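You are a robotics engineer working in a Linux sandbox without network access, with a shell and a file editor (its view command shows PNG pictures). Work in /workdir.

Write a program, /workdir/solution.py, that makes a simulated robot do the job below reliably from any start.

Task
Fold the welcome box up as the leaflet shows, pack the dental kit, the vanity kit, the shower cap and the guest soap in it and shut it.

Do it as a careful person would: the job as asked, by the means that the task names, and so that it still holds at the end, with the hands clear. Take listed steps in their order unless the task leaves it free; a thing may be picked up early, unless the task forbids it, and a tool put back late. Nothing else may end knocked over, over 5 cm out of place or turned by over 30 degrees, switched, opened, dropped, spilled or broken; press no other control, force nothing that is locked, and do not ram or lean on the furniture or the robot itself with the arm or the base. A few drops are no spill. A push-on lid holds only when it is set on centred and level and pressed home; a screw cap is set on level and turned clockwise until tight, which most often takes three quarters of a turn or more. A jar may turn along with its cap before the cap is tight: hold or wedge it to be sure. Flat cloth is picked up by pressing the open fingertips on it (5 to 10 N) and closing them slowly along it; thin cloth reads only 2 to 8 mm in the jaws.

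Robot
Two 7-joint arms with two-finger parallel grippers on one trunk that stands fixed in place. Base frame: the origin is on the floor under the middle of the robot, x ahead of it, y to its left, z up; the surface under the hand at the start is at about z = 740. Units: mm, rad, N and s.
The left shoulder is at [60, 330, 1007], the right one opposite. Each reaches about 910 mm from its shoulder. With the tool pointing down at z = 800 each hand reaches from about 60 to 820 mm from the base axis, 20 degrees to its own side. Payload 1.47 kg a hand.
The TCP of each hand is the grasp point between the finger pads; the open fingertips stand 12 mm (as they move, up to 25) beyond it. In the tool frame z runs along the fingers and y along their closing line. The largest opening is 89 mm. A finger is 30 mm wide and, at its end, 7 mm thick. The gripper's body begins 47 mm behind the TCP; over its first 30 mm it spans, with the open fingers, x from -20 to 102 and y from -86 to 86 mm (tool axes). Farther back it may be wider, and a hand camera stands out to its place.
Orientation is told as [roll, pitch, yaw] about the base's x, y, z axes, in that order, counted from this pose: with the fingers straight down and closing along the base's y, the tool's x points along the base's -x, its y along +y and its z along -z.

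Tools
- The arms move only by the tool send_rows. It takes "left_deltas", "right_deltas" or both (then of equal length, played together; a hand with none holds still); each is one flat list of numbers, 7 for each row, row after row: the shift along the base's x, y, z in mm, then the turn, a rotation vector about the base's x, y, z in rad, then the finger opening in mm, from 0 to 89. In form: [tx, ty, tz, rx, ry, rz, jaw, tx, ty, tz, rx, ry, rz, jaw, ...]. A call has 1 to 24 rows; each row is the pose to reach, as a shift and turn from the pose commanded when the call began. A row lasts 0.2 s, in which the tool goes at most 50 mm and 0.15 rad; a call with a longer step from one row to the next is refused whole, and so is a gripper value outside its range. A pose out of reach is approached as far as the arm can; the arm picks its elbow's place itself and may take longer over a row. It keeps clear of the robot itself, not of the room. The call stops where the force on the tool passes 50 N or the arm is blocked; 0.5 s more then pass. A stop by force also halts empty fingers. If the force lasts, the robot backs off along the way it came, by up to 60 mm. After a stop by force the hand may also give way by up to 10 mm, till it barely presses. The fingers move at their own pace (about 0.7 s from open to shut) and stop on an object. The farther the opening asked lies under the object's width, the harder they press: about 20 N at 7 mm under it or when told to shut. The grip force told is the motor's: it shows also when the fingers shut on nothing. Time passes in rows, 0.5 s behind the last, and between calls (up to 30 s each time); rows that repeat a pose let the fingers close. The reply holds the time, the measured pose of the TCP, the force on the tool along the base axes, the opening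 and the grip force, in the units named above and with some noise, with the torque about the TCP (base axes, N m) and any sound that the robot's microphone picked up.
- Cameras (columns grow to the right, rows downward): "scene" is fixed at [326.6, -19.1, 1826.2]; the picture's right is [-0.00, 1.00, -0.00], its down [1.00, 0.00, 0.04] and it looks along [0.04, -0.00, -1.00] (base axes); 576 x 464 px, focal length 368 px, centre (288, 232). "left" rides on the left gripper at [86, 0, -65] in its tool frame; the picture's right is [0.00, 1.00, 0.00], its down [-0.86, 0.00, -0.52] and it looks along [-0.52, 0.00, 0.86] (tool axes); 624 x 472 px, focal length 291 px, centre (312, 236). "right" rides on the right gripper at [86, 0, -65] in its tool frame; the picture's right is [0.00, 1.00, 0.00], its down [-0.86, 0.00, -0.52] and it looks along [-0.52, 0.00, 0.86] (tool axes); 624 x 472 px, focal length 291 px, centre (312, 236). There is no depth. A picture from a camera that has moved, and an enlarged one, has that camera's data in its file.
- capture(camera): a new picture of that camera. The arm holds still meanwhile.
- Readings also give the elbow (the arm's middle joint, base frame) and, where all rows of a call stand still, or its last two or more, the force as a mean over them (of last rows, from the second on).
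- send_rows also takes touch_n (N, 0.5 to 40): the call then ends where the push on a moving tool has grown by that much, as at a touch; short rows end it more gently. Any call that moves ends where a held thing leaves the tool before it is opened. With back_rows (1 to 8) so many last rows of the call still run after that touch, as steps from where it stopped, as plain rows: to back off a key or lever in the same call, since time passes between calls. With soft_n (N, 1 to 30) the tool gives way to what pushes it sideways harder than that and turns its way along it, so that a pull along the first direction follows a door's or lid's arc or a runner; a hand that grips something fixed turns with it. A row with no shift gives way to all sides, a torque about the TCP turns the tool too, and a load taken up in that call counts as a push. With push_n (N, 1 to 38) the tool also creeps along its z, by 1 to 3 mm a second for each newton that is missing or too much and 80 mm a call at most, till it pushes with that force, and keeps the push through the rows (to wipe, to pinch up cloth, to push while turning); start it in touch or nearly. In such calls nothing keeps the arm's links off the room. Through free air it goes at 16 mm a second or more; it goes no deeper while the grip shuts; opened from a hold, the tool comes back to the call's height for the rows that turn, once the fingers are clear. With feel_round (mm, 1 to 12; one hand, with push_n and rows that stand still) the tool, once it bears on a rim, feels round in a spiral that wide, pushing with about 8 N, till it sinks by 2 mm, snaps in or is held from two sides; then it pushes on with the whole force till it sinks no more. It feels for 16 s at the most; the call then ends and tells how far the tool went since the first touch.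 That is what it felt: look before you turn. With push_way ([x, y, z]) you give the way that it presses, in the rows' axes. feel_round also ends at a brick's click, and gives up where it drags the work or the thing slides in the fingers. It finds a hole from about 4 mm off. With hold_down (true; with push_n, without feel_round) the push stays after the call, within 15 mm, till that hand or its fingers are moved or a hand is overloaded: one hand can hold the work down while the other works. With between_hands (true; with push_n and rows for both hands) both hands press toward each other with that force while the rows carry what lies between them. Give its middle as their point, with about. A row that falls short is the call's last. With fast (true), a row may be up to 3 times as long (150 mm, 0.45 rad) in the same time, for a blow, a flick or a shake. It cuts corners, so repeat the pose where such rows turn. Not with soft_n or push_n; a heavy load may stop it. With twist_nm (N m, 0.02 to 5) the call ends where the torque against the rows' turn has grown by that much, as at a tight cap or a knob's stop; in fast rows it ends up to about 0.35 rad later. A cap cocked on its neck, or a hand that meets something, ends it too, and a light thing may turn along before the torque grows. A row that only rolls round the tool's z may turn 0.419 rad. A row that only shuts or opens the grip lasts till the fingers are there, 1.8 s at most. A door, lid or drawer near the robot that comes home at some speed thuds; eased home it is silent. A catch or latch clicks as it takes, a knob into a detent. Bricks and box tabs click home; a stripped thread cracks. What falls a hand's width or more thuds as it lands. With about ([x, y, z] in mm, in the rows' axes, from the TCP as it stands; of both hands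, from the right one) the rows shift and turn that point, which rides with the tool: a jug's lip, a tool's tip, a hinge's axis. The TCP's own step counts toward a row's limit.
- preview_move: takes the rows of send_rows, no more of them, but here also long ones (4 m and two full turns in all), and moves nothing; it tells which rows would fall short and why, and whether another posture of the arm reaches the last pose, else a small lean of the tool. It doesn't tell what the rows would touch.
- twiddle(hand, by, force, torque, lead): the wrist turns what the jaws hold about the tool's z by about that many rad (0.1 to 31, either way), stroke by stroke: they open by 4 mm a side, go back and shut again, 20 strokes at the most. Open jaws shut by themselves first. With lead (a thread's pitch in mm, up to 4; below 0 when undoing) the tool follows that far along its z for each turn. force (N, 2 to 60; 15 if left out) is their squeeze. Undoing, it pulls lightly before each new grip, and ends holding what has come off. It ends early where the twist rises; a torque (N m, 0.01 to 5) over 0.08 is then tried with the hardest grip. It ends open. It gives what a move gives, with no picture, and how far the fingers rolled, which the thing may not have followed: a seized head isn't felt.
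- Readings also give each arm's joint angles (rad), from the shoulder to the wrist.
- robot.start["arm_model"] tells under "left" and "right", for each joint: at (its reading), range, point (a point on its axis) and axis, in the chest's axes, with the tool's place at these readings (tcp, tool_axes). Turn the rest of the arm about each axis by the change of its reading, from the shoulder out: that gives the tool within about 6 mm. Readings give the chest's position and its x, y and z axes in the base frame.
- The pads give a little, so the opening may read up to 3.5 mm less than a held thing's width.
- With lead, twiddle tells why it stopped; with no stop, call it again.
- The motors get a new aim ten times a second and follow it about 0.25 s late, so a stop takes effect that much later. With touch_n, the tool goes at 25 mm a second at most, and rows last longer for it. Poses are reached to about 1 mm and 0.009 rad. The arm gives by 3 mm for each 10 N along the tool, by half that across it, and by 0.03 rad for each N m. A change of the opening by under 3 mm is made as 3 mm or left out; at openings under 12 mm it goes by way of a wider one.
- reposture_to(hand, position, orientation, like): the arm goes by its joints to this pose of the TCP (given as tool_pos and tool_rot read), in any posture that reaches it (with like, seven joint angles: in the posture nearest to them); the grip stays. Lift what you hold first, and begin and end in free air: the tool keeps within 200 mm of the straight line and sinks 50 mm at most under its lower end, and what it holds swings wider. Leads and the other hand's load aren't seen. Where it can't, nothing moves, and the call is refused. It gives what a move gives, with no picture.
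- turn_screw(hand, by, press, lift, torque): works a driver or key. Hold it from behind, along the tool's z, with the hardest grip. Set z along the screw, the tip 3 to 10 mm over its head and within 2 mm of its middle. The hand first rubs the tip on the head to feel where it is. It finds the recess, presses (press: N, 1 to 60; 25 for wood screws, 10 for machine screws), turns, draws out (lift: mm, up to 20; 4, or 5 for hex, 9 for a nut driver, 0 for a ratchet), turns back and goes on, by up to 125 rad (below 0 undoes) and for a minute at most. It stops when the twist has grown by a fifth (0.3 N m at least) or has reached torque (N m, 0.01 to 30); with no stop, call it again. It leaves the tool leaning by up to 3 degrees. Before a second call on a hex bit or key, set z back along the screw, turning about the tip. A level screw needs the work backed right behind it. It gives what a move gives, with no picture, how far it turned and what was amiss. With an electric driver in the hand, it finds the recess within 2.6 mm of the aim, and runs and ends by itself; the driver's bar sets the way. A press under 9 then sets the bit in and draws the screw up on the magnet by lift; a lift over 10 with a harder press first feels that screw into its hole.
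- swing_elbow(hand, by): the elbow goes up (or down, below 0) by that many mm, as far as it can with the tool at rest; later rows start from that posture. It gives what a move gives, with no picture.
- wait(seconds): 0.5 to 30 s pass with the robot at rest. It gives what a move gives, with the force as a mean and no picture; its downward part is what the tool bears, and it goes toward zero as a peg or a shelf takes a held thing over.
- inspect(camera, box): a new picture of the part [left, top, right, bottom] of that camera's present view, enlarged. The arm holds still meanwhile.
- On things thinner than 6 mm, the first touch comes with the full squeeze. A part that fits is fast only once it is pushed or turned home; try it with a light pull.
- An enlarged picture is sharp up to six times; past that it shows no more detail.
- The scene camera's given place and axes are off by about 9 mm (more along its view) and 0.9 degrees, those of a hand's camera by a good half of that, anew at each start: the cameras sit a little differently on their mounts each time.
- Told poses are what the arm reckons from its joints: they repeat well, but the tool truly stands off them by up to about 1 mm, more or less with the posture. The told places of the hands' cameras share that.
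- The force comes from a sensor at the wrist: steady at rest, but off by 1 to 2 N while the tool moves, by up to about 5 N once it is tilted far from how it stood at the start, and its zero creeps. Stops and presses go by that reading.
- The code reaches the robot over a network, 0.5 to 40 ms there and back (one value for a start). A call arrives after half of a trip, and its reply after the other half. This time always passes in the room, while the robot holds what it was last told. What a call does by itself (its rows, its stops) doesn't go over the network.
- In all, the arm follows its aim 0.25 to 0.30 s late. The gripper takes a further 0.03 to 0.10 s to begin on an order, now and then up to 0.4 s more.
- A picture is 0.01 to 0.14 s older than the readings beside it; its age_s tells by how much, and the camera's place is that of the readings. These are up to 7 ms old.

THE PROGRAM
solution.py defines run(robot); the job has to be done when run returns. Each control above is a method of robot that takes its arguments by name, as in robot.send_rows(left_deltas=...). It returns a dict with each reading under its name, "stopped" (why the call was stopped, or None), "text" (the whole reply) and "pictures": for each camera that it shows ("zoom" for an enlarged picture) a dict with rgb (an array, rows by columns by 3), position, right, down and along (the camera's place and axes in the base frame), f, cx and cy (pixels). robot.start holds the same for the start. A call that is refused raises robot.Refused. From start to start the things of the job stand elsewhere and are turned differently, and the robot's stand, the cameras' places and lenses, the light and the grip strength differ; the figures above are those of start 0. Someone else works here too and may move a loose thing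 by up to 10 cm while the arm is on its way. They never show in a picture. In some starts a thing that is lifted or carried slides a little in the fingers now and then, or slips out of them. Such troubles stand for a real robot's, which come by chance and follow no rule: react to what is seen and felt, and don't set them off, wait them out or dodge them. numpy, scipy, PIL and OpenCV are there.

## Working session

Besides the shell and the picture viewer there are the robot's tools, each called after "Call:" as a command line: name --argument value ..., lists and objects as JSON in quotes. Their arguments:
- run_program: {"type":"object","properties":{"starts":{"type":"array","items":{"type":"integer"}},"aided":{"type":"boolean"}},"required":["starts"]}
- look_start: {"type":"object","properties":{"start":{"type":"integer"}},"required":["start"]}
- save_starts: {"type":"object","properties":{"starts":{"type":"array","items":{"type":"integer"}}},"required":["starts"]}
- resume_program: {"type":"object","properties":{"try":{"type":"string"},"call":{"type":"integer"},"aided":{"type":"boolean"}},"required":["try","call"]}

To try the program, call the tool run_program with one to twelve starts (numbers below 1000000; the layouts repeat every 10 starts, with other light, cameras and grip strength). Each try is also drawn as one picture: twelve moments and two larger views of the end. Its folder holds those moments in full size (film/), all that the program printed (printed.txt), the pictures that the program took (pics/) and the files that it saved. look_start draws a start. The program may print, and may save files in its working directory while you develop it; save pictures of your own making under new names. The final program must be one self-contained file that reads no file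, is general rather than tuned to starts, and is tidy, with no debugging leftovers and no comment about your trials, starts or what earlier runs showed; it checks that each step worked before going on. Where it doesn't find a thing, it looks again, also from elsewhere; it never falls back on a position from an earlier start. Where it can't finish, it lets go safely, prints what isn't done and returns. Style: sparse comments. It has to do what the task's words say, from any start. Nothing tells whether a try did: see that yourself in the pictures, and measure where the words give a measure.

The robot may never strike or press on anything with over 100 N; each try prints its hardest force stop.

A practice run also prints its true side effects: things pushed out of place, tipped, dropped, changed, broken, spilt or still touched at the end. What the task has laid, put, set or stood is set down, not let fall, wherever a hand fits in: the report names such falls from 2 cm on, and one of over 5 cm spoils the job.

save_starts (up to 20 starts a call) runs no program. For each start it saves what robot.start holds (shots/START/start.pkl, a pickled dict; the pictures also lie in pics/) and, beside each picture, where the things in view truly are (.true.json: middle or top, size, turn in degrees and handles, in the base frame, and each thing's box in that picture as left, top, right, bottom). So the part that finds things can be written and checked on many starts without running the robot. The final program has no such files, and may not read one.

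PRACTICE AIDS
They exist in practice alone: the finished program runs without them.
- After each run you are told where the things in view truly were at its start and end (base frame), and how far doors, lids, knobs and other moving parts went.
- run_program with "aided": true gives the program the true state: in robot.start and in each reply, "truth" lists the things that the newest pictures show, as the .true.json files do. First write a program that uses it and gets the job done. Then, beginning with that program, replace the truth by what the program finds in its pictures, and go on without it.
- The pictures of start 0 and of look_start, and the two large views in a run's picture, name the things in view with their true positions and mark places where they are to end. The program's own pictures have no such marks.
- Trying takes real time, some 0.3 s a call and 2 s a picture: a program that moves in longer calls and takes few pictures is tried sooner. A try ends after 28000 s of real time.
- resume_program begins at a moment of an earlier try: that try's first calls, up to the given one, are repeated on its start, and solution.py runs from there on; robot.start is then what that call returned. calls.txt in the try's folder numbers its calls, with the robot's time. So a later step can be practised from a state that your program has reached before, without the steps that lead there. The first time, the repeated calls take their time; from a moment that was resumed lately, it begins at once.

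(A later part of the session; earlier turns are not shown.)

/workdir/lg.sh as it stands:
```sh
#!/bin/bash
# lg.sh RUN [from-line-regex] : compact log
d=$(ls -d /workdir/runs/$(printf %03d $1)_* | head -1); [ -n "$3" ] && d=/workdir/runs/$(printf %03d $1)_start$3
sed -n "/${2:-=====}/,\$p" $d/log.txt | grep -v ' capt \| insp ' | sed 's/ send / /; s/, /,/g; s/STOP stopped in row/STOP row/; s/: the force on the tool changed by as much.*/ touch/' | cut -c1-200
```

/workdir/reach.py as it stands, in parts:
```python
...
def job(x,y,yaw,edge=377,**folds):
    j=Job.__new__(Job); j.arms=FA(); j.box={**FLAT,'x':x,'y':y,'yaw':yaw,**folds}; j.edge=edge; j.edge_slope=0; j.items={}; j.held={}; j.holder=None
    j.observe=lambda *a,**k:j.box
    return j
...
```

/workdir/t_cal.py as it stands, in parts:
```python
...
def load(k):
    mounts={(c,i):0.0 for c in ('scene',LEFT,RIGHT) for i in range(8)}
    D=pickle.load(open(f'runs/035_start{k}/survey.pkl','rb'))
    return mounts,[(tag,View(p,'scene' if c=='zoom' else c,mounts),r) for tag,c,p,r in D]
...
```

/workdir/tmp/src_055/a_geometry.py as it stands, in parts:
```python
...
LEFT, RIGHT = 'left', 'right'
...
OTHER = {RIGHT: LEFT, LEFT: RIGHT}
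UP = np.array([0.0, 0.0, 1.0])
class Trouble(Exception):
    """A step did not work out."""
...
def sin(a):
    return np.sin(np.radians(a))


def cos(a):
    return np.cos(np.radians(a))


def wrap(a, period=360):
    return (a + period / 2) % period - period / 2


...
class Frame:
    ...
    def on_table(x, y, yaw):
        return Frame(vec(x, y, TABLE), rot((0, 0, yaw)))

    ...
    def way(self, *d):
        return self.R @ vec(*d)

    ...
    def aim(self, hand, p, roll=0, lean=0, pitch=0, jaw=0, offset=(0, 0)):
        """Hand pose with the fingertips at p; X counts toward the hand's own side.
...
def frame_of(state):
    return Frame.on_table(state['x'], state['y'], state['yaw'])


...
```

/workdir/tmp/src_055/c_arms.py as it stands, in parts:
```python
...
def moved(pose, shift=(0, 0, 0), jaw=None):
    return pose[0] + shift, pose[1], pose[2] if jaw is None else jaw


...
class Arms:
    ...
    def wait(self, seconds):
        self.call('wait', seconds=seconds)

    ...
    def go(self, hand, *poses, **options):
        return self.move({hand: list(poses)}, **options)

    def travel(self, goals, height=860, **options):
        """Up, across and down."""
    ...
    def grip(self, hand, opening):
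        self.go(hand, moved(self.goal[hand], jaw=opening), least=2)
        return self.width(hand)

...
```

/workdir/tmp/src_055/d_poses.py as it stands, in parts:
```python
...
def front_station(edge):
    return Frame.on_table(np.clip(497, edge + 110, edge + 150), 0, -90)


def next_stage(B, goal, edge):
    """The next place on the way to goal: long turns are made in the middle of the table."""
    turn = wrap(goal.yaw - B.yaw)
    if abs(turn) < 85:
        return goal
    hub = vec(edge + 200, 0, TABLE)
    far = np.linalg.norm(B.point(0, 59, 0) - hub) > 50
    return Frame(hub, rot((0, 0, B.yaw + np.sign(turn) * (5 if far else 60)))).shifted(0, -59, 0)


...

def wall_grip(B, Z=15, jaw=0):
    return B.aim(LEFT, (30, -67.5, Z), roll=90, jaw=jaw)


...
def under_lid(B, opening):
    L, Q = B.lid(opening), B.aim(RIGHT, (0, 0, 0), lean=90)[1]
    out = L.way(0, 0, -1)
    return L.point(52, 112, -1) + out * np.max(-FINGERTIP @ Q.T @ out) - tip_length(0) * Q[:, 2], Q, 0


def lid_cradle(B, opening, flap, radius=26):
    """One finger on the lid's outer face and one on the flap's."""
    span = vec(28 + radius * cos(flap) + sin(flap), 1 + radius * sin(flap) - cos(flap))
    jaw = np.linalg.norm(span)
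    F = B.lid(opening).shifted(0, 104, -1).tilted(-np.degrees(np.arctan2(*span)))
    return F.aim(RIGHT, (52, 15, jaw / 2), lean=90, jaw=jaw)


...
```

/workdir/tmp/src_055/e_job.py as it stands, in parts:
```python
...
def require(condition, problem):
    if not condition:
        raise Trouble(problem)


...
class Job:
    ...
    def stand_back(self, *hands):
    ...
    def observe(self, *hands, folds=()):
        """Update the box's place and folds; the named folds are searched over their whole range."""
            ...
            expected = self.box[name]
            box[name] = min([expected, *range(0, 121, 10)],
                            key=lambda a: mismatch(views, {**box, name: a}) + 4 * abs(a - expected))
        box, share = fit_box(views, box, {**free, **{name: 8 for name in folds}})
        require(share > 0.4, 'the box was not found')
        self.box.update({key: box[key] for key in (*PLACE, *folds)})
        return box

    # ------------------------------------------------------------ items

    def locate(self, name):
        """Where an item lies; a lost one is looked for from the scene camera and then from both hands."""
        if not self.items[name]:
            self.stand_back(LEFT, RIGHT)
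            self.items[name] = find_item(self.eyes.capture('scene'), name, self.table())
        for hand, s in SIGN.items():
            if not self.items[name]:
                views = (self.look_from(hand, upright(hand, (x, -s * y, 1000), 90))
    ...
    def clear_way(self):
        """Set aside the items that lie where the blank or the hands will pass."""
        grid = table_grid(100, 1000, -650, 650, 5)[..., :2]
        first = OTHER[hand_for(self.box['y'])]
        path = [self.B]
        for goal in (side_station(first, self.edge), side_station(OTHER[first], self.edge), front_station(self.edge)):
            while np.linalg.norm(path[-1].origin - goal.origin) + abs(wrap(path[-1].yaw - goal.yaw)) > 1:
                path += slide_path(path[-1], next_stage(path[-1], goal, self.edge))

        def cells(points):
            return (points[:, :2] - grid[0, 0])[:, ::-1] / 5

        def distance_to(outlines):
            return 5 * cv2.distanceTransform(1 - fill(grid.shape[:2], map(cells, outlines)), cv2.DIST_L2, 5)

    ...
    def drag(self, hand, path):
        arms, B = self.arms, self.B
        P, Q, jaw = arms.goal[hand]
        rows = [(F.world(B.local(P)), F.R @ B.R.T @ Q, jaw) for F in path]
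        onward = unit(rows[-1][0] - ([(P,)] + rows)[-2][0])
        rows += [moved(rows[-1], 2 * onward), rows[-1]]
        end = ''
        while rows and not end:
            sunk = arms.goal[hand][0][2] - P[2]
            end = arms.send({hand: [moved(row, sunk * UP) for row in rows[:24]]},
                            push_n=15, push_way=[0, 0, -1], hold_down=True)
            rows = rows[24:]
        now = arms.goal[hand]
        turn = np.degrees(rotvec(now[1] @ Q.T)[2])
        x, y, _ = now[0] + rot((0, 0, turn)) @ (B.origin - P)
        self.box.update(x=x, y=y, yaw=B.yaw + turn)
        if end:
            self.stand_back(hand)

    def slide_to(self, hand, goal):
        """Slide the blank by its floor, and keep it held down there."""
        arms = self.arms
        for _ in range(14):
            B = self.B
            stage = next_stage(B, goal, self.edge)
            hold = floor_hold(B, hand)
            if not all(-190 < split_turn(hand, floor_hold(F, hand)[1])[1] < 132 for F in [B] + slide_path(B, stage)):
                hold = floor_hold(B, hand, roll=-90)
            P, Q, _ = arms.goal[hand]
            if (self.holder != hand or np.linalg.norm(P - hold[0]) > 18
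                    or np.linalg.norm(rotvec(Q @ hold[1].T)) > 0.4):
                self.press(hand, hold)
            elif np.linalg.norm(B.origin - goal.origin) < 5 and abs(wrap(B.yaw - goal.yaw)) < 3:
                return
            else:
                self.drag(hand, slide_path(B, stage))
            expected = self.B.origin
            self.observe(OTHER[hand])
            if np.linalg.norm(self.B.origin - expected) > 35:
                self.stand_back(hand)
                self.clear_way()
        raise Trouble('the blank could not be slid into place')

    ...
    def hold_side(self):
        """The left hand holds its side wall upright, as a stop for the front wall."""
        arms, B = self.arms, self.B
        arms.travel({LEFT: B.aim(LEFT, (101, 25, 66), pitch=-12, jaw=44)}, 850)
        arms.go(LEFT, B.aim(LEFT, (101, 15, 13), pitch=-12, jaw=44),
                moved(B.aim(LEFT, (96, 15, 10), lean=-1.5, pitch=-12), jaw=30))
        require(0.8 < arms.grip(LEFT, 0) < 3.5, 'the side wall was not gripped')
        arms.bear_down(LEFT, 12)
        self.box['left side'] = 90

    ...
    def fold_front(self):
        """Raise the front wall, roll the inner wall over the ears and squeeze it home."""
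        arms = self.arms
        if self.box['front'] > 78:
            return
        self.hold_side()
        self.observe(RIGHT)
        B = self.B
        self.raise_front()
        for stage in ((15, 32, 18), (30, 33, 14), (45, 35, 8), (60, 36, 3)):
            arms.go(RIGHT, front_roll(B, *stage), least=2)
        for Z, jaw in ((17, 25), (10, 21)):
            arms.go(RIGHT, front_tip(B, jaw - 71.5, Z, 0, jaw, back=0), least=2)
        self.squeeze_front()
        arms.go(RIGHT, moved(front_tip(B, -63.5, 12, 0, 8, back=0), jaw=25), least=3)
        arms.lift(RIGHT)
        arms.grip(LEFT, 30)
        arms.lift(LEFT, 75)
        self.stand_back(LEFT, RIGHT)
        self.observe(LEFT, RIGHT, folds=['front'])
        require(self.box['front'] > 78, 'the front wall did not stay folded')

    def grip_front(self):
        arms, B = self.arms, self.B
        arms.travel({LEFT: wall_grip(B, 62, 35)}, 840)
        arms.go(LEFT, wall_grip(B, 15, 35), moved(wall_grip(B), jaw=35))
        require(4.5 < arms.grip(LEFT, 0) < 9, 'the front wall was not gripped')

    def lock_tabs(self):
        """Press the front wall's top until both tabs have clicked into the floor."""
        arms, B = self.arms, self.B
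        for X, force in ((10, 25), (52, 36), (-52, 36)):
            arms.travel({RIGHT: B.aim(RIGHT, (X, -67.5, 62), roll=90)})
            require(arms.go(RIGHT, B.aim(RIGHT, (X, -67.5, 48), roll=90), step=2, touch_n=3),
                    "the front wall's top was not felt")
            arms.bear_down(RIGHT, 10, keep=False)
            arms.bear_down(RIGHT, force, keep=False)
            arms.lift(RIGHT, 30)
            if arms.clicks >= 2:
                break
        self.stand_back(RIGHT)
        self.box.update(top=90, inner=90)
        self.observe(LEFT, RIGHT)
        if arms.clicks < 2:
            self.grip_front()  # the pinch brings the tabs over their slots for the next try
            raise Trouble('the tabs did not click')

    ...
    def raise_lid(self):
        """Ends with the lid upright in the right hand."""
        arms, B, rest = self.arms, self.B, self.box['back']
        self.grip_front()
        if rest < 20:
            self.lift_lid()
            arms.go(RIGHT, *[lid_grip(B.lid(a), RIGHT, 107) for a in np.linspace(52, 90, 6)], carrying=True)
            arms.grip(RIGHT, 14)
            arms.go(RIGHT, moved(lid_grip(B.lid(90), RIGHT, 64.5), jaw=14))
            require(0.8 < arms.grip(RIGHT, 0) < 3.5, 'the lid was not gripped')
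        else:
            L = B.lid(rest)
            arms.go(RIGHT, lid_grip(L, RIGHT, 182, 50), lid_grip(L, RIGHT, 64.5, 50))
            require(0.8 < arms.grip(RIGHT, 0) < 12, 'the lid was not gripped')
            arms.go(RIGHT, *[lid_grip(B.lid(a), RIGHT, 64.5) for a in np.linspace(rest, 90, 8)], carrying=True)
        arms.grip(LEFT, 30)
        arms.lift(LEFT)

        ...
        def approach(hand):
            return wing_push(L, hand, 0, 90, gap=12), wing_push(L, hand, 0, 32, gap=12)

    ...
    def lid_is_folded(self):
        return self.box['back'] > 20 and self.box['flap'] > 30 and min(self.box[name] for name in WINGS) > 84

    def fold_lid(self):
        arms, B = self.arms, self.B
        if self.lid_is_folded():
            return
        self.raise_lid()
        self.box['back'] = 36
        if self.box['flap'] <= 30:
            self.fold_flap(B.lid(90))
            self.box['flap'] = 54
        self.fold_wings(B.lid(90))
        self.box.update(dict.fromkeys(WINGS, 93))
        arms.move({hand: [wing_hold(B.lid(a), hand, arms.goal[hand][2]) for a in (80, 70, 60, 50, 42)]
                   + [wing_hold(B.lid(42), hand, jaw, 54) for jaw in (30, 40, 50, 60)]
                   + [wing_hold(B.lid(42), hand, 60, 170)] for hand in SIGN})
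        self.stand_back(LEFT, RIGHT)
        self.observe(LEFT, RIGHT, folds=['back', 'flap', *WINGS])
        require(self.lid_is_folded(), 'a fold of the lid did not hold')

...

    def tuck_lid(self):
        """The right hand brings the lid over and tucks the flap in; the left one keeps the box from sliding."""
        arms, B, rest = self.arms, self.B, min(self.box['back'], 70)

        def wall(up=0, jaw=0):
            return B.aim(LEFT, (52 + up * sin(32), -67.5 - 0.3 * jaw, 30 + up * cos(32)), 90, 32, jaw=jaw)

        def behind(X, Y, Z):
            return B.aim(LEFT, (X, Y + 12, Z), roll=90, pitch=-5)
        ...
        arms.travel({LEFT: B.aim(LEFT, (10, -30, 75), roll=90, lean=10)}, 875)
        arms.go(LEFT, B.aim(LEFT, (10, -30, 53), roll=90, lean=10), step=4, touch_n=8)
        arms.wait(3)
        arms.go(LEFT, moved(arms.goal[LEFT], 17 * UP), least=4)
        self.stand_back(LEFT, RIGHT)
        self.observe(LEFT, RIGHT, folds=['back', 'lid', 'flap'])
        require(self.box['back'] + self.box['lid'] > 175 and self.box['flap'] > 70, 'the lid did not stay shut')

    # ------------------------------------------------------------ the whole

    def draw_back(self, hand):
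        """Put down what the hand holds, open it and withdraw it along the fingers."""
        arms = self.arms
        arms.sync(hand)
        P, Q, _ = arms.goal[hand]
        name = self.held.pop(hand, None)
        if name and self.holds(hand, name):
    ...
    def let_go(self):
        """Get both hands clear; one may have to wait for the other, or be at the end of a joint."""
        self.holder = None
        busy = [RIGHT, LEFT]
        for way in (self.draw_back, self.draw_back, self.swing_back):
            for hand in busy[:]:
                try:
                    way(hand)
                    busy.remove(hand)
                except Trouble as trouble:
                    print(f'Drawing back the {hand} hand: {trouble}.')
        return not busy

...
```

```bash
cd /workdir && python3 - <<'E'
p='src/d_poses.py'; s=open(p).read()
s=s.replace('''def next_stage(B, goal, edge):''','''def lid_station(edge):
    """Where both arms reach all round the box."""
    return Frame.on_table(np.clip(460, edge + 84, edge + 165), 0, -90)


def is_near(A, B, distance, angle):
    return np.linalg.norm(A.origin - B.origin) < distance and abs(wrap(A.yaw - B.yaw)) < angle


def next_stage(B, goal, edge):''')
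s=s.replace('''def wall_grip(B, Z=15, jaw=0):
    return B.aim(LEFT, (30, -67.5, Z), roll=90, jaw=jaw)
''','''def wall_grip(B, up=0, jaw=0):
    return B.aim(LEFT, (30, -67.5, 15 + up), roll=90, jaw=jaw)


def corner_grip(B, up=0, jaw=0):
    """A hold on the front wall that leans out of the lid's way."""
    return B.aim(LEFT, (52 + up * sin(32), -67.5 - 0.3 * jaw, 30 + up * cos(32)), roll=90, lean=32, jaw=jaw)


def back_stop(B, X, Y, Z):
    return B.aim(LEFT, (X, Y + 8, Z), roll=90, pitch=-20)
''')
open(p,'w').write(s)

p='src/e_job.py'; s=open(p).read()
s=s.replace('''    # ------------------------------------------------------------ items
''','''    def approach(self, hand, pose_of):
        """Go to a pose above the box, and make sure from there that the box has not been moved."""
        before = dict(self.box)
        self.arms.travel({hand: pose_of(self.B)}, 840)
        self.observe(OTHER[hand])
        require(is_near(self.B, frame_of(before), 6, 3), 'the box has been moved')
        self.box = before

    # ------------------------------------------------------------ items
''')
s=s.replace("while np.linalg.norm(path[-1].origin - goal.origin) + abs(wrap(path[-1].yaw - goal.yaw)) > 1:","while not is_near(path[-1], goal, 1, 1):")
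s=s.replace("elif np.linalg.norm(B.origin - goal.origin) < 5 and abs(wrap(B.yaw - goal.yaw)) < 3:","elif is_near(B, goal, 5, 3):")
s=s.replace("""        arms.travel({LEFT: B.aim(LEFT, (101, 25, 66), pitch=-12, jaw=44)}, 850)
""","""        self.approach(LEFT, B.aim(LEFT, (101, 25, 66), pitch=-12, jaw=44))
""")
s=s.replace('''    def approach(self, hand, pose_of):''','''    def approach(self, hand, pose):''').replace("{hand: pose_of(self.B)}, 840)","{hand: pose}, 850)")
s=s.replace("""        if self.box['front'] > 78:
            return
        self.hold_side()
""","""        if self.box['front'] > 78:
            return
        if not is_near(self.B, front_station(self.edge), 18, 10):
            self.slide_to(RIGHT, front_station(self.edge))
            self.stand_back(RIGHT)
            self.observe(LEFT, RIGHT)
        self.hold_side()
""")
old=s[s.index("    def grip_front(self):"):s.index("    def lock_tabs(self):")]
new='''    def grip_front(self, grip):
        """The left hand takes the front wall and slides the box to where the lid is within reach."""
        arms, B, goal = self.arms, self.B, lid_station(self.edge)
        self.approach(LEFT, grip(B, 50, 32))
        arms.go(LEFT, grip(B, 0, 32), moved(grip(B), jaw=32))
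        require(4.5 < arms.grip(LEFT, 0) < 9, 'the front wall was not gripped')
        arms.go(LEFT, grip(goal), step=10, least=3, carrying=True)
        self.box.update(x=goal.origin[0], y=goal.origin[1], yaw=goal.yaw)

'''
s=s.replace(old,new)
s=s.replace("""            arms.travel({RIGHT: B.aim(RIGHT, (X, -67.5, 62), roll=90)})
            require(arms.go(RIGHT, B.aim(RIGHT, (X, -67.5, 48)""","""            self.approach(RIGHT, B.aim(RIGHT, (X, -67.5, 62), roll=90))
            require(arms.go(RIGHT, B.aim(RIGHT, (X, -67.5, 48)""")
s=s.replace("self.grip_front()  # the pinch","self.grip_front(wall_grip)  # the pinch")
s=s.replace("""        arms, B, rest = self.arms, self.B, self.box['back']
        self.grip_front()
""","""        self.grip_front(wall_grip)
        arms, B, rest = self.arms, self.B, self.box['back']
""")
s=s.replace("""        arms, B = self.arms, self.B
        if self.lid_is_folded():
            return
        self.raise_lid()
""","""        if self.lid_is_folded():
            return
        self.raise_lid()
        arms, B = self.arms, self.B
""")
old=s[s.index("    def tuck_lid(self):"):s.index("    # ------------------------------------------------------------ the whole")]
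new='''    def bring_lid_over(self):
        """The right hand brings the lid over; the left one holds the box, then backs its back wall."""
        self.grip_front(corner_grip)
        arms, B, rest = self.arms, self.B, min(self.box['back'], 70)
        start = under_lid(B, rest - 7)
        arms.go(RIGHT, moved(start, B.way(110, 0, 60)), moved(start, B.way(90, 0, 0)), start,
                *[under_lid(B, a) for a in np.linspace(rest + 3, 80, 5)])
        stages = [lid_cradle(B, *stage) for stage in ((82, 10), (86, 25), (90, 40), (98, 55), (108, 67))]
        arms.go(RIGHT, *stages)
        arms.grip(LEFT, 18)
        arms.go(LEFT, corner_grip(B, 0, 18), corner_grip(B, 45, 18), B.aim(LEFT, (180, -85, 100), 90, 25, jaw=18),
                back_stop(B, 180, 115, 100), back_stop(B, 10, 115, 70), back_stop(B, 10, 100, 32),
                back_stop(B, 10, 80, 32))
        arms.go(LEFT, back_stop(B, 10, 70.5, 32), least=3)
        if arms.go(RIGHT, *[lid_cradle(B, a, 78) for a in (117, 127, 137, 145, 152)], touch_n=12):
            arms.go(LEFT, back_stop(B, 10, 115, 32), back_stop(B, 180, 115, 100))
            arms.go(RIGHT, *stages[::-1])
            raise Trouble('the wings did not go into the box')

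    def tuck_flap(self):
        arms, B = self.arms, self.B
        for stage in ((154, 92), (156, 110), (160, 112), (164, 112, 22)):
            arms.go(RIGHT, lid_cradle(B, *stage), least=2)
        arms.go(RIGHT, *[lid_cradle(B, a, flap, 22) for a, flap in ((165, 80), (166, 50), (168, 30))])
        self.box.update(back=88, lid=88, flap=88)
        free = moved(arms.goal[RIGHT], 25 * UP)
        arms.go(RIGHT, free, moved(free, B.way(100, 0, 0)), least=2)
        arms.go(LEFT, back_stop(B, 10, 85, 32), back_stop(B, 10, 85, 110))

    def shut(self):
        self.observe(LEFT, RIGHT)
        if self.box['back'] + self.box['lid'] < 160:
            self.bring_lid_over()
            self.tuck_flap()
        arms, B = self.arms, self.B
        arms.travel({LEFT: B.aim(LEFT, (10, -30, 75), roll=90, lean=10)}, 875)
        arms.go(LEFT, B.aim(LEFT, (10, -30, 53), roll=90, lean=10), step=4, touch_n=8)
        arms.wait(3)
        arms.go(LEFT, moved(arms.goal[LEFT], 17 * UP), least=4)
        self.stand_back(LEFT, RIGHT)
        self.observe(LEFT, RIGHT, folds=['back', 'lid', 'flap'])
        require(self.box['back'] + self.box['lid'] > 175 and self.box['flap'] > 70, 'the lid did not stay shut')

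'''
s=s.replace(old,new)
s=s.replace("for way in (self.draw_back, self.draw_back, self.swing_back):","for way in (self.draw_back, self.draw_back, self.stand_back, self.swing_back):")
open(p,'w').write(s)
E
grep -n "def observe" -A22 src/e_job.py | head -5; sed -i 's/j.observe=lambda/j.approach=lambda h,p:j.arms.travel({h:p},850); j.observe=lambda/' reach.py; python3 reach.py | grep -v tray; ./build.py dev tries=4 resume=055_start39:6
```

```text
108:    def observe(self, *hands, folds=()):
109-        """Update the box's place and folds; the named folds are searched over their whole range."""
110-        views = [self.eyes.close_up(self.box)] + [self.eyes.capture(hand) for hand in hands]
111-        free = {**PLACE, **{name: 5 if self.box[name] > 12 else 1.5 for name in FLAT}}
112-        wide = (25, 14, 8, 5, 3, 2.5)
BOX 420 0 -90
  lid 
  shut bring_lid_over:1360r[far60] bring_lid_over:1365l[far21] bring_lid_over:1368l[far58] tuck_flap:1382l[far41] shut:1390l[far40]
BOX 420 20 -97
  lid 
  shut bring_lid_over:1360r[far60] bring_lid_over:1365l[far21] bring_lid_over:1368l[far58] tuck_flap:1382l[far41] shut:1390l[far40]
BOX 455 0 -90
  lid 
  shut bring_lid_over:1360r[far60] bring_lid_over:1365l[far21] bring_lid_over:1368l[far58] tuck_flap:1382l[far41] shut:1390l[far40]
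BOX 490 0 -90
  lid 
  shut bring_lid_over:1360r[far60] bring_lid_over:1365l[far21] bring_lid_over:1368l[far58] tuck_flap:1382l[far41] shut:1390l[far40]
BOX 497 25 -82
  lid 
  shut bring_lid_over:1360r[far60] bring_lid_over:1365l[far21] bring_lid_over:1368l[far58] tuck_flap:1382l[far41] shut:1390l[far40]
BOX 497 -25 -98
  lid 
  shut bring_lid_over:1360r[far60] bring_lid_over:1365l[far21] bring_lid_over:1368l[far58] tuck_flap:1382l[far41] shut:1390l[far40]
BOX 520 0 -90
  lid 
  shut bring_lid_over:1360r[far60] bring_lid_over:1365l[far21] bring_lid_over:1368l[far58] tuck_flap:1382l[far41] shut:1390l[far40]
resume try 055_start39 call 173
```

```bash
cd /workdir && sed -i 's/return B.aim(LEFT, (X, Y + 8, Z), roll=90, pitch=-20)/return B.aim(LEFT, (X, Y + 9, Z), roll=90, lean=18, pitch=-14)/' src/d_poses.py && sed -i 's/back_stop(B, 10, 115, 70)/back_stop(B, 10, 110, 60)/; s/back_stop(B, 180, 115, 100)/back_stop(B, 180, 110, 100)/g; s/back_stop(B, 10, 115, 32)/back_stop(B, 10, 110, 32)/' src/e_job.py && python3 reach.py | grep -v tray | tail -3; cat > tmp/x_abort.py <<'E'

_tf=Job.tuck_flap; _n=[0]
def tuck_flap(self):
    _n[0]+=1
    if _n[0]==1:
        arms,B=self.arms,self.B
        arms.go(LEFT, back_stop(B, 10, 110, 32), back_stop(B, 180, 110, 100))
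        arms.go(RIGHT, *[lid_cradle(B, *s) for s in ((140,78),(127,78),(108,67),(98,55),(90,40),(86,25),(82,10))])
        raise Trouble('TEST abort')
    _tf(self)
Job.tuck_flap=tuck_flap
E
./build.py dev tries=4 resume=055_start39:6 extra=tmp/x_abort.py
```

```text
BOX 520 0 -90
  lid 
  shut bring_lid_over:1360r[far60]
resume try 055_start39 call 173
```

Call:
resume_program --try "055_start39" --call 173 --aided true

```text
start 39: the program ran to its end; ended at 597 s after 209 calls; force stops 0; side effects: none; picture: runs/057_start39/film.png
truly, at the start (base frame, mm): welcome box middle [545.0, 40.0, 741.0], turned -109.0 degrees; dental kit middle [619.0, -251.0, 749.0], turned 21.0 degrees; welcome box inside top [546.0, 40.0, 742.0], turned -109.0 degrees; vanity kit middle [433.0, -168.0, 749.0], turned -75.0 degrees; shower cap middle [459.0, 390.0, 749.0], turned -52.0 degrees; guest soap middle [541.0, 344.0, 749.0], turned -100.0 degrees; welcome box right side middle [506.0, -76.0, 741.0], turned to 0.0 degrees (shut 90.0, open 0.0); welcome box right front ear middle [414.0, -45.0, 741.0], turned to -0.0 degrees (shut 90.0, open 0.0); welcome box right back ear middle [596.0, -106.0, 741.0], turned to 0.0 degrees (shut 90.0, open 0.0); welcome box front wall middle [454.0, 71.0, 741.0], turned to -0.0 degrees (shut 90.0, open 0.0); welcome box wall top middle [427.0, 80.0, 741.0], turned to -0.0 degrees (shut 90.0, open 0.0); welcome box inner wall middle [401.0, 89.0, 741.0], turned to -0.0 degrees (shut 90.0, open 0.0); welcome box back wall middle [635.0, 9.0, 741.0], turned to -0.0 degrees (shut 90.0, open 0.0); welcome box right lid wing middle [690.0, -128.0, 741.0], turned to 0.0 degrees (shut 90.0, open 0.0); welcome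 box left front ear middle [492.0, 186.0, 741.0], turned to -0.0 degrees (shut 90.0, open 0.0); welcome box lid middle [723.0, -20.0, 741.0], turned to 0.0 degrees (shut 90.0, open 0.0)
truly, at the end (base frame, mm): welcome box middle [444.0, -1.0, 741.0], turned -90.0 degrees; dental kit middle [489.0, 2.0, 751.0], turned -89.0 degrees; welcome box inside top [446.0, -1.0, 742.0], turned -90.0 degrees; vanity kit middle [439.0, -34.0, 751.0], turned -87.0 degrees; shower cap middle [440.0, -32.0, 769.0], turned 93.0 degrees; guest soap middle [436.0, 45.0, 751.0], turned -88.0 degrees; welcome box right lid wing middle [546.0, -92.0, 851.0], turned to 91.9 degrees (shut 90.0, open 0.0); welcome box left lid wing middle [544.0, 91.0, 851.0], turned to 94.0 degrees (shut 90.0, open 0.0); welcome box right side middle [445.0, -98.0, 767.0], turned to 89.2 degrees (shut 90.0, open 0.0); welcome box left side middle [444.0, 95.0, 767.0], turned to 89.2 degrees (shut 90.0, open 0.0); welcome box lid flap middle [563.0, 0.0, 924.0], turned to 54.7 degrees (shut 90.0, open 0.0); welcome box right back ear middle [512.0, -69.0, 767.0], turned to 90.6 degrees (shut 90.0, open 0.0); welcome box left back ear middle [513.0, 68.0, 767.0], turned to 86.8 degrees (shut 90.0, open 0.0); welcome box lid middle [564.0, 0.0, 843.0], turned to 31.2 degrees (shut 90.0, open 0.0); welcome box wall top middle [377.0, -2.0, 793.0], turned to 89.7 degrees (shut 90.0, open 0.0); welcome box back wall middle [532.0, -1.0, 760.0], turned to 46.6 degrees (shut 90.0, open 0.0)
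truly, parts that move: welcome box right side turns from 90 (shut) to 0 (open) degrees: 0 at the start, 0 to 141.9 on the way, 89.2 at the end; welcome box right front ear turns from 90 (shut) to 0 (open) degrees: -0 at the start, -8.6 to 160.6 on the way, 89.6 at the end; welcome box right back ear turns from 90 (shut) to 0 (open) degrees: 0 at the start, -8.6 to 160 on the way, 90.6 at the end; welcome box front wall turns from 90 (shut) to 0 (open) degrees: -0 at the start, -0 to 90.6 on the way, 89.5 at the end; welcome box wall top turns from 90 (shut) to 0 (open) degrees: -0 at the start, -0 to 102.9 on the way, 89.7 at the end; welcome box inner wall turns from 90 (shut) to 0 (open) degrees: -0 at the start, -0 to 105.6 on the way, 89.5 at the end; welcome box back wall turns from 90 (shut) to 0 (open) degrees: -0 at the start, -2.8 to 90.5 on the way, 46.6 at the end; welcome box right lid wing turns from 90 (shut) to 0 (open) degrees: 0 at the start, -6 to 158 on the way, 91.9 at the end
Trying to shut the box: TEST abort.
Trying to shut the box: the wings did not go into the box.
Trying to shut the box: the wings did not go into the box.
Trying to shut the box: the wings did not go into the box.
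Not done: shut the box
end {'fro': 90, 'top': 90, 'inn': 90, 'bac': 47, 'lid': 31, 'fla': 55, 'RS': 89, 'RW': 92, 'RBE': 91, 'LS': 89, 'LW': 94, 'LBE': 87}
```

```bash
cd /workdir && ./lg.sh 57 '===== 6' | sed -n 1,14p | cut -c1-170; ./lg.sh 57 '===== 11' | grep -v 'stand_back\|unwind\|draw_back' | head -48 | cut -c1-170
```

```text
===== 6 fold the back wall,wings and flap call 174
175 275.4 grip_front/approach |l [430,22,830] F=[0.0,0.4,-0.2] w=31.5 fro=90 top=90 inn=90 RS=89 RFE=90 RBE=90 LS=89 LFE=90 LBE=86
   OBS [493.7,-7.1,-88.0] err [0.3,0.9,0.0] 
178 276.9 raise_lid/grip_front |l [431,23,779] F=[-0.2,0.2,0.0] w=31.5 
179 278.3 grip_front/grip |l [431,23,779] F=[-0.2,0.1,0.1] w=6.4 g=27.6 
180 279.6 raise_lid/grip_front |l [394,28,779] F=[0.2,0.4,-0.1] w=6.4 g=27.8 
181 281.5 raise_lid/lift_lid |l [378,28,777] F=[0.1,0.7,-0.3] w=6.4 g=28.0 bac=-3
182 286.4 raise_lid/lift_lid |r [635,-131,855] F=[-0.8,-2.0,-0.7] w=59.6 
183 287.7 lift_lid/grip |r [636,-131,856] F=[-1.2,-1.6,-0.6] w=2.1 g=24.4 
184 289.5 raise_lid/lift_lid |r [623,-132,835] F=[1.3,-3.3,-0.6] w=2.1 g=24.6 |l [393,28,780] F=[-1.7,0.7,1.9] w=6.4 g=27.9 lid=4
185 291.2 fold_lid/raise_lid |r [530,-132,873] F=[0.7,-1.9,-0.8] w=2.1 g=24.2 lid=1
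186 292.4 raise_lid/grip |r [530,-132,873] F=[-0.2,-2.0,-0.8] w=14.0 lid=5
187 293.1 fold_lid/raise_lid |r [531,-92,872] F=[0.4,-5.8,0.3] w=14.0 RW=2
188 294.4 raise_lid/grip |r [531,-92,873] F=[0.8,-7.2,0.9] w=2.8 g=25.0 lid=0 RW=-5
===== 11 shut the box call 277
   OBS [455.2,24.4,-88.2] err [-0.6,1.4,0.1] 
281 438.4 grip_front/approach |l [375,114,834] F=[0.2,0.7,0.2] w=31.5 
   OBS [455.9,24.5,-88.3] err [0.1,1.5,-0.0] 
284 439.9 bring_lid_over/grip_front |l [385,88,791] F=[0.2,0.5,-0.2] w=31.5 
285 441.0 grip_front/grip |l [385,88,791] F=[0.6,0.3,-0.5] w=6.9 g=28.0 
286 442.2 bring_lid_over/grip_front |l [392,65,791] F=[0.7,0.9,-0.1] w=6.9 g=27.5 
287 447.5 shut/bring_lid_over |r [575,-77,899] F=[-0.8,-2.2,-0.5] w=0.0 g=20.3 bac=77 lid=4 LBE=89
288 450.1 shut/bring_lid_over |r [490,-76,918] F=[-0.8,-1.8,0.0] w=46.5 bac=90 lid=18 fla=66
289 451.2 bring_lid_over/grip |l [392,65,791] F=[0.5,0.8,-0.3] w=17.7 
290 454.9 shut/bring_lid_over |l [554,18,794] F=[0.2,0.8,-0.1] w=0.0 g=22.8 lid=16 fla=70
291 456.1 shut/bring_lid_over |l [545,17,796] F=[1.1,0.8,0.1] w=0.0 g=23.2 
292 460.7 shut/bring_lid_over |r [414,-76,853] F=[-1.2,-2.1,0.2] w=43.7 lid=62 fla=79
293 462.6 shut/tuck_flap |l [584,188,864] F=[0.5,0.4,-0.1] w=0.0 g=22.5 fla=75
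294 466.6 shut/tuck_flap |r [569,-74,921] F=[-0.7,-2.3,-0.4] w=52.4 bac=58 lid=36 fla=55
   OBS [455.7,-0.7,-86.3] err [-0.7,0.9,-0.2] bac=46/46 lid=28/31 fla=122/55
   OBS [455.7,-0.8,-86.3] err [-0.7,0.8,-0.2] fla=121/55
307 479.0 grip_front/approach |l [373,86,834] F=[0.6,0.6,0.0] w=32.0 
   OBS [456.8,-0.4,-86.4] err [0.4,1.2,-0.3] 
310 480.5 bring_lid_over/grip_front |l [384,59,791] F=[0.5,0.9,-0.3] w=32.0 
311 481.6 grip_front/grip |l [384,60,791] F=[0.4,0.8,-0.3] w=6.9 g=27.9 
312 482.8 bring_lid_over/grip_front |l [392,65,791] F=[0.2,0.7,-0.2] w=6.9 g=28.1 
313 488.1 shut/bring_lid_over |r [576,-78,898] F=[-0.6,-2.2,-0.4] w=0.0 g=20.7 bac=56 lid=33
314 490.7 shut/bring_lid_over |r [491,-76,918] F=[-0.7,-2.4,-0.4] w=46.0 lid=42 LBE=89
315 491.8 bring_lid_over/grip |l [392,65,791] F=[0.5,0.8,-0.4] w=17.7 
316 495.7 shut/bring_lid_over |l [554,18,795] F=[0.3,0.6,0.0] w=0.0 g=22.7 bac=71
317 496.9 shut/bring_lid_over |l [546,18,796] F=[1.0,0.6,-0.2] w=0.0 g=22.4 bac=75
318 500.2 shut/bring_lid_over |r [442,-76,890] F=[-1.0,-2.4,2.0] w=43.7 lid=51 fla=97 RBE=92 STOP row 7 (right hand) touch
319 502.7 shut/bring_lid_over |l [585,188,862] F=[0.4,0.7,-0.1] w=0.0 g=22.2 
320 506.1 shut/bring_lid_over |r [570,-74,921] F=[-0.7,-2.1,-0.3] w=52.4 bac=51 lid=33 fla=55 RBE=90 LBE=87
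   OBS [435.3,-2.1,-89.8] err [-0.9,0.9,0.2] bac=46/47 lid=31/31 fla=116/55
   OBS [435.1,-2.1,-89.8] err [-1.0,0.9,0.2] fla=115/55
333 519.6 grip_front/approach |l [358,89,833] F=[0.6,0.5,0.0] w=32.0 
   OBS [436.0,-1.6,-90.1] err [-0.2,1.4,-0.1] LW=86/95
336 521.1 bring_lid_over/grip_front |l [368,62,790] F=[0.4,0.9,-0.4] w=32.0 
337 522.4 grip_front/grip |l [368,62,791] F=[0.3,1.0,-0.5] w=6.9 g=27.9 
338 523.5 bring_lid_over/grip_front |l [393,65,791] F=[-0.2,0.5,-0.1] w=6.9 g=28.2 
339 528.9 shut/bring_lid_over |r [575,-76,899] F=[-1.0,-2.2,-0.3] w=0.0 g=22.7 bac=57 lid=33
340 531.5 shut/bring_lid_over |r [490,-75,918] F=[-0.4,-2.3,-0.5] w=46.0 lid=42 LBE=89
341 532.6 bring_lid_over/grip |l [393,64,791] F=[0.6,0.4,-0.2] w=17.7 
342 536.4 shut/bring_lid_over |l [555,17,794] F=[0.4,0.4,0.3] w=0.0 g=22.2 bac=76
343 537.5 shut/bring_lid_over |l [546,16,794] F=[0.8,0.6,0.0] w=0.0 g=22.6 
344 540.8 shut/bring_lid_over |r [442,-75,891] F=[-0.9,-2.6,1.6] w=43.7 lid=51 fla=89 RBE=92 LBE=91 STOP row 6 (right hand) touch
345 542.7 shut/bring_lid_over |l [585,187,862] F=[0.5,0.7,0.1] w=0.0 g=22.8 
346 546.0 shut/bring_lid_over |r [569,-74,921] F=[-0.6,-2.5,-0.5] w=52.4 bac=52 lid=34 fla=55 LBE=87
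   OBS [440.6,-1.4,-90.2] err [-1.6,0.8,-0.1] bac=45/47 lid=32/31 fla=115/55
   OBS [440.9,-1.4,-90.2] err [-1.2,0.8,-0.1] fla=115/55
360 560.8 grip_front/approach |l [364,90,833] F=[0.4,0.4,-0.1] w=32.0 
```

```bash
cd /workdir
cp -r src tmp/src_057
python3 - <<'E'
import pickle
r=pickle.load(open('/workdir/shots/0/start.pkl','rb'))
import json,glob
d=json.load(open(glob.glob('/workdir/shots/0/pics/*scene*.true.json')[0]))
T=d if isinstance(d,list) else d['things']
print([t for t in T if t['name']=='guest soap'])
E
grep -h "ITEM" runs/055*/log.txt | python3 -c "
import sys,re,collections
D=collections.defaultdict(list)
for l in sys.stdin:
    m=re.match(r'\s+ITEM (\w+ \w+) (\w+) \(\[([^\]]*)\]',l)
    if m: v=eval(m.group(3)); D[m.group(1),m.group(2)=='scene'].append((v[3],v[4]))
for k,v in sorted(D.items()): print(k,sorted(v,key=lambda a:a[1]))
"
```

```text
[{'name': 'guest soap', 'centre': [347.0, 252.0, 749.0], 'size': [58.0, 40.0, 19.0], 'yaw': 49.0, 'tilt': 0, 'foot_top_z': [740.0, 759.0], 'box': [365, 219, 384, 237]}]
('dental kit', False) [(0.96, 0.97), (0.91, 1.0), (0.96, 1.0), (0.9, 1.0), (0.88, 1.0), (0.93, 1.0), (0.89, 1.0), (0.95, 1.0), (0.89, 1.0), (0.94, 1.0), (0.87, 1.0), (0.79, 1.0), (0.9, 1.0), (0.87, 1.0), (0.68, 1.0), (0.88, 1.0), (0.95, 1.0), (0.9, 1.0), (0.95, 1.0)]
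('dental kit', True) [(0.91, 0.9), (0.9, 0.99), (0.9, 1.0), (0.91, 1.0), (0.88, 1.0), (0.9, 1.0), (0.88, 1.0)]
('guest soap', False) [(0.93, 0.74), (0.95, 0.75), (0.95, 0.77), (0.95, 0.77), (0.94, 0.78), (0.92, 0.8), (0.92, 0.81), (0.93, 0.88), (0.94, 0.89), (0.93, 0.96), (0.93, 0.97), (0.94, 1.0), (0.94, 1.0), (0.96, 1.0), (0.96, 1.0), (0.94, 1.0), (0.96, 1.0), (0.95, 1.0), (0.96, 1.0), (0.96, 1.0)]
('guest soap', True) [(0.94, 0.58), (0.93, 0.59), (0.93, 0.59), (0.94, 0.62), (0.92, 0.64), (0.93, 0.78), (0.89, 0.79), (0.92, 0.82)]
('shower cap', False) [(0.96, 0.81), (0.97, 0.81), (0.97, 0.81), (0.94, 0.82), (0.93, 0.84), (0.96, 0.84), (0.98, 0.84), (0.93, 0.87), (0.93, 0.89), (0.94, 0.95), (0.97, 0.97), (0.94, 0.98), (0.97, 0.98), (0.96, 0.99), (0.94, 1.0), (0.94, 1.0), (0.96, 1.0), (0.97, 1.0), (0.97, 1.0), (0.97, 1.0)]
('shower cap', True) [(0.75, 0.47), (0.94, 0.49), (0.96, 0.57), (0.94, 0.6), (0.93, 0.62), (0.92, 0.65), (0.95, 0.65), (0.91, 0.89)]
('vanity kit', False) [(0.98, 0.81), (0.98, 0.82), (0.96, 0.83), (0.97, 0.83), (0.99, 0.85), (0.98, 0.88), (0.98, 0.89), (0.97, 1.0), (0.98, 1.0), (0.96, 1.0), (0.97, 1.0), (0.97, 1.0), (0.97, 1.0), (0.97, 1.0), (0.97, 1.0), (0.97, 1.0), (0.96, 1.0)]
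('vanity kit', True) [(0.98, 0.52), (0.95, 0.56), (0.96, 0.62), (0.95, 0.65), (0.93, 0.66), (0.95, 0.72), (0.95, 0.83)]
```

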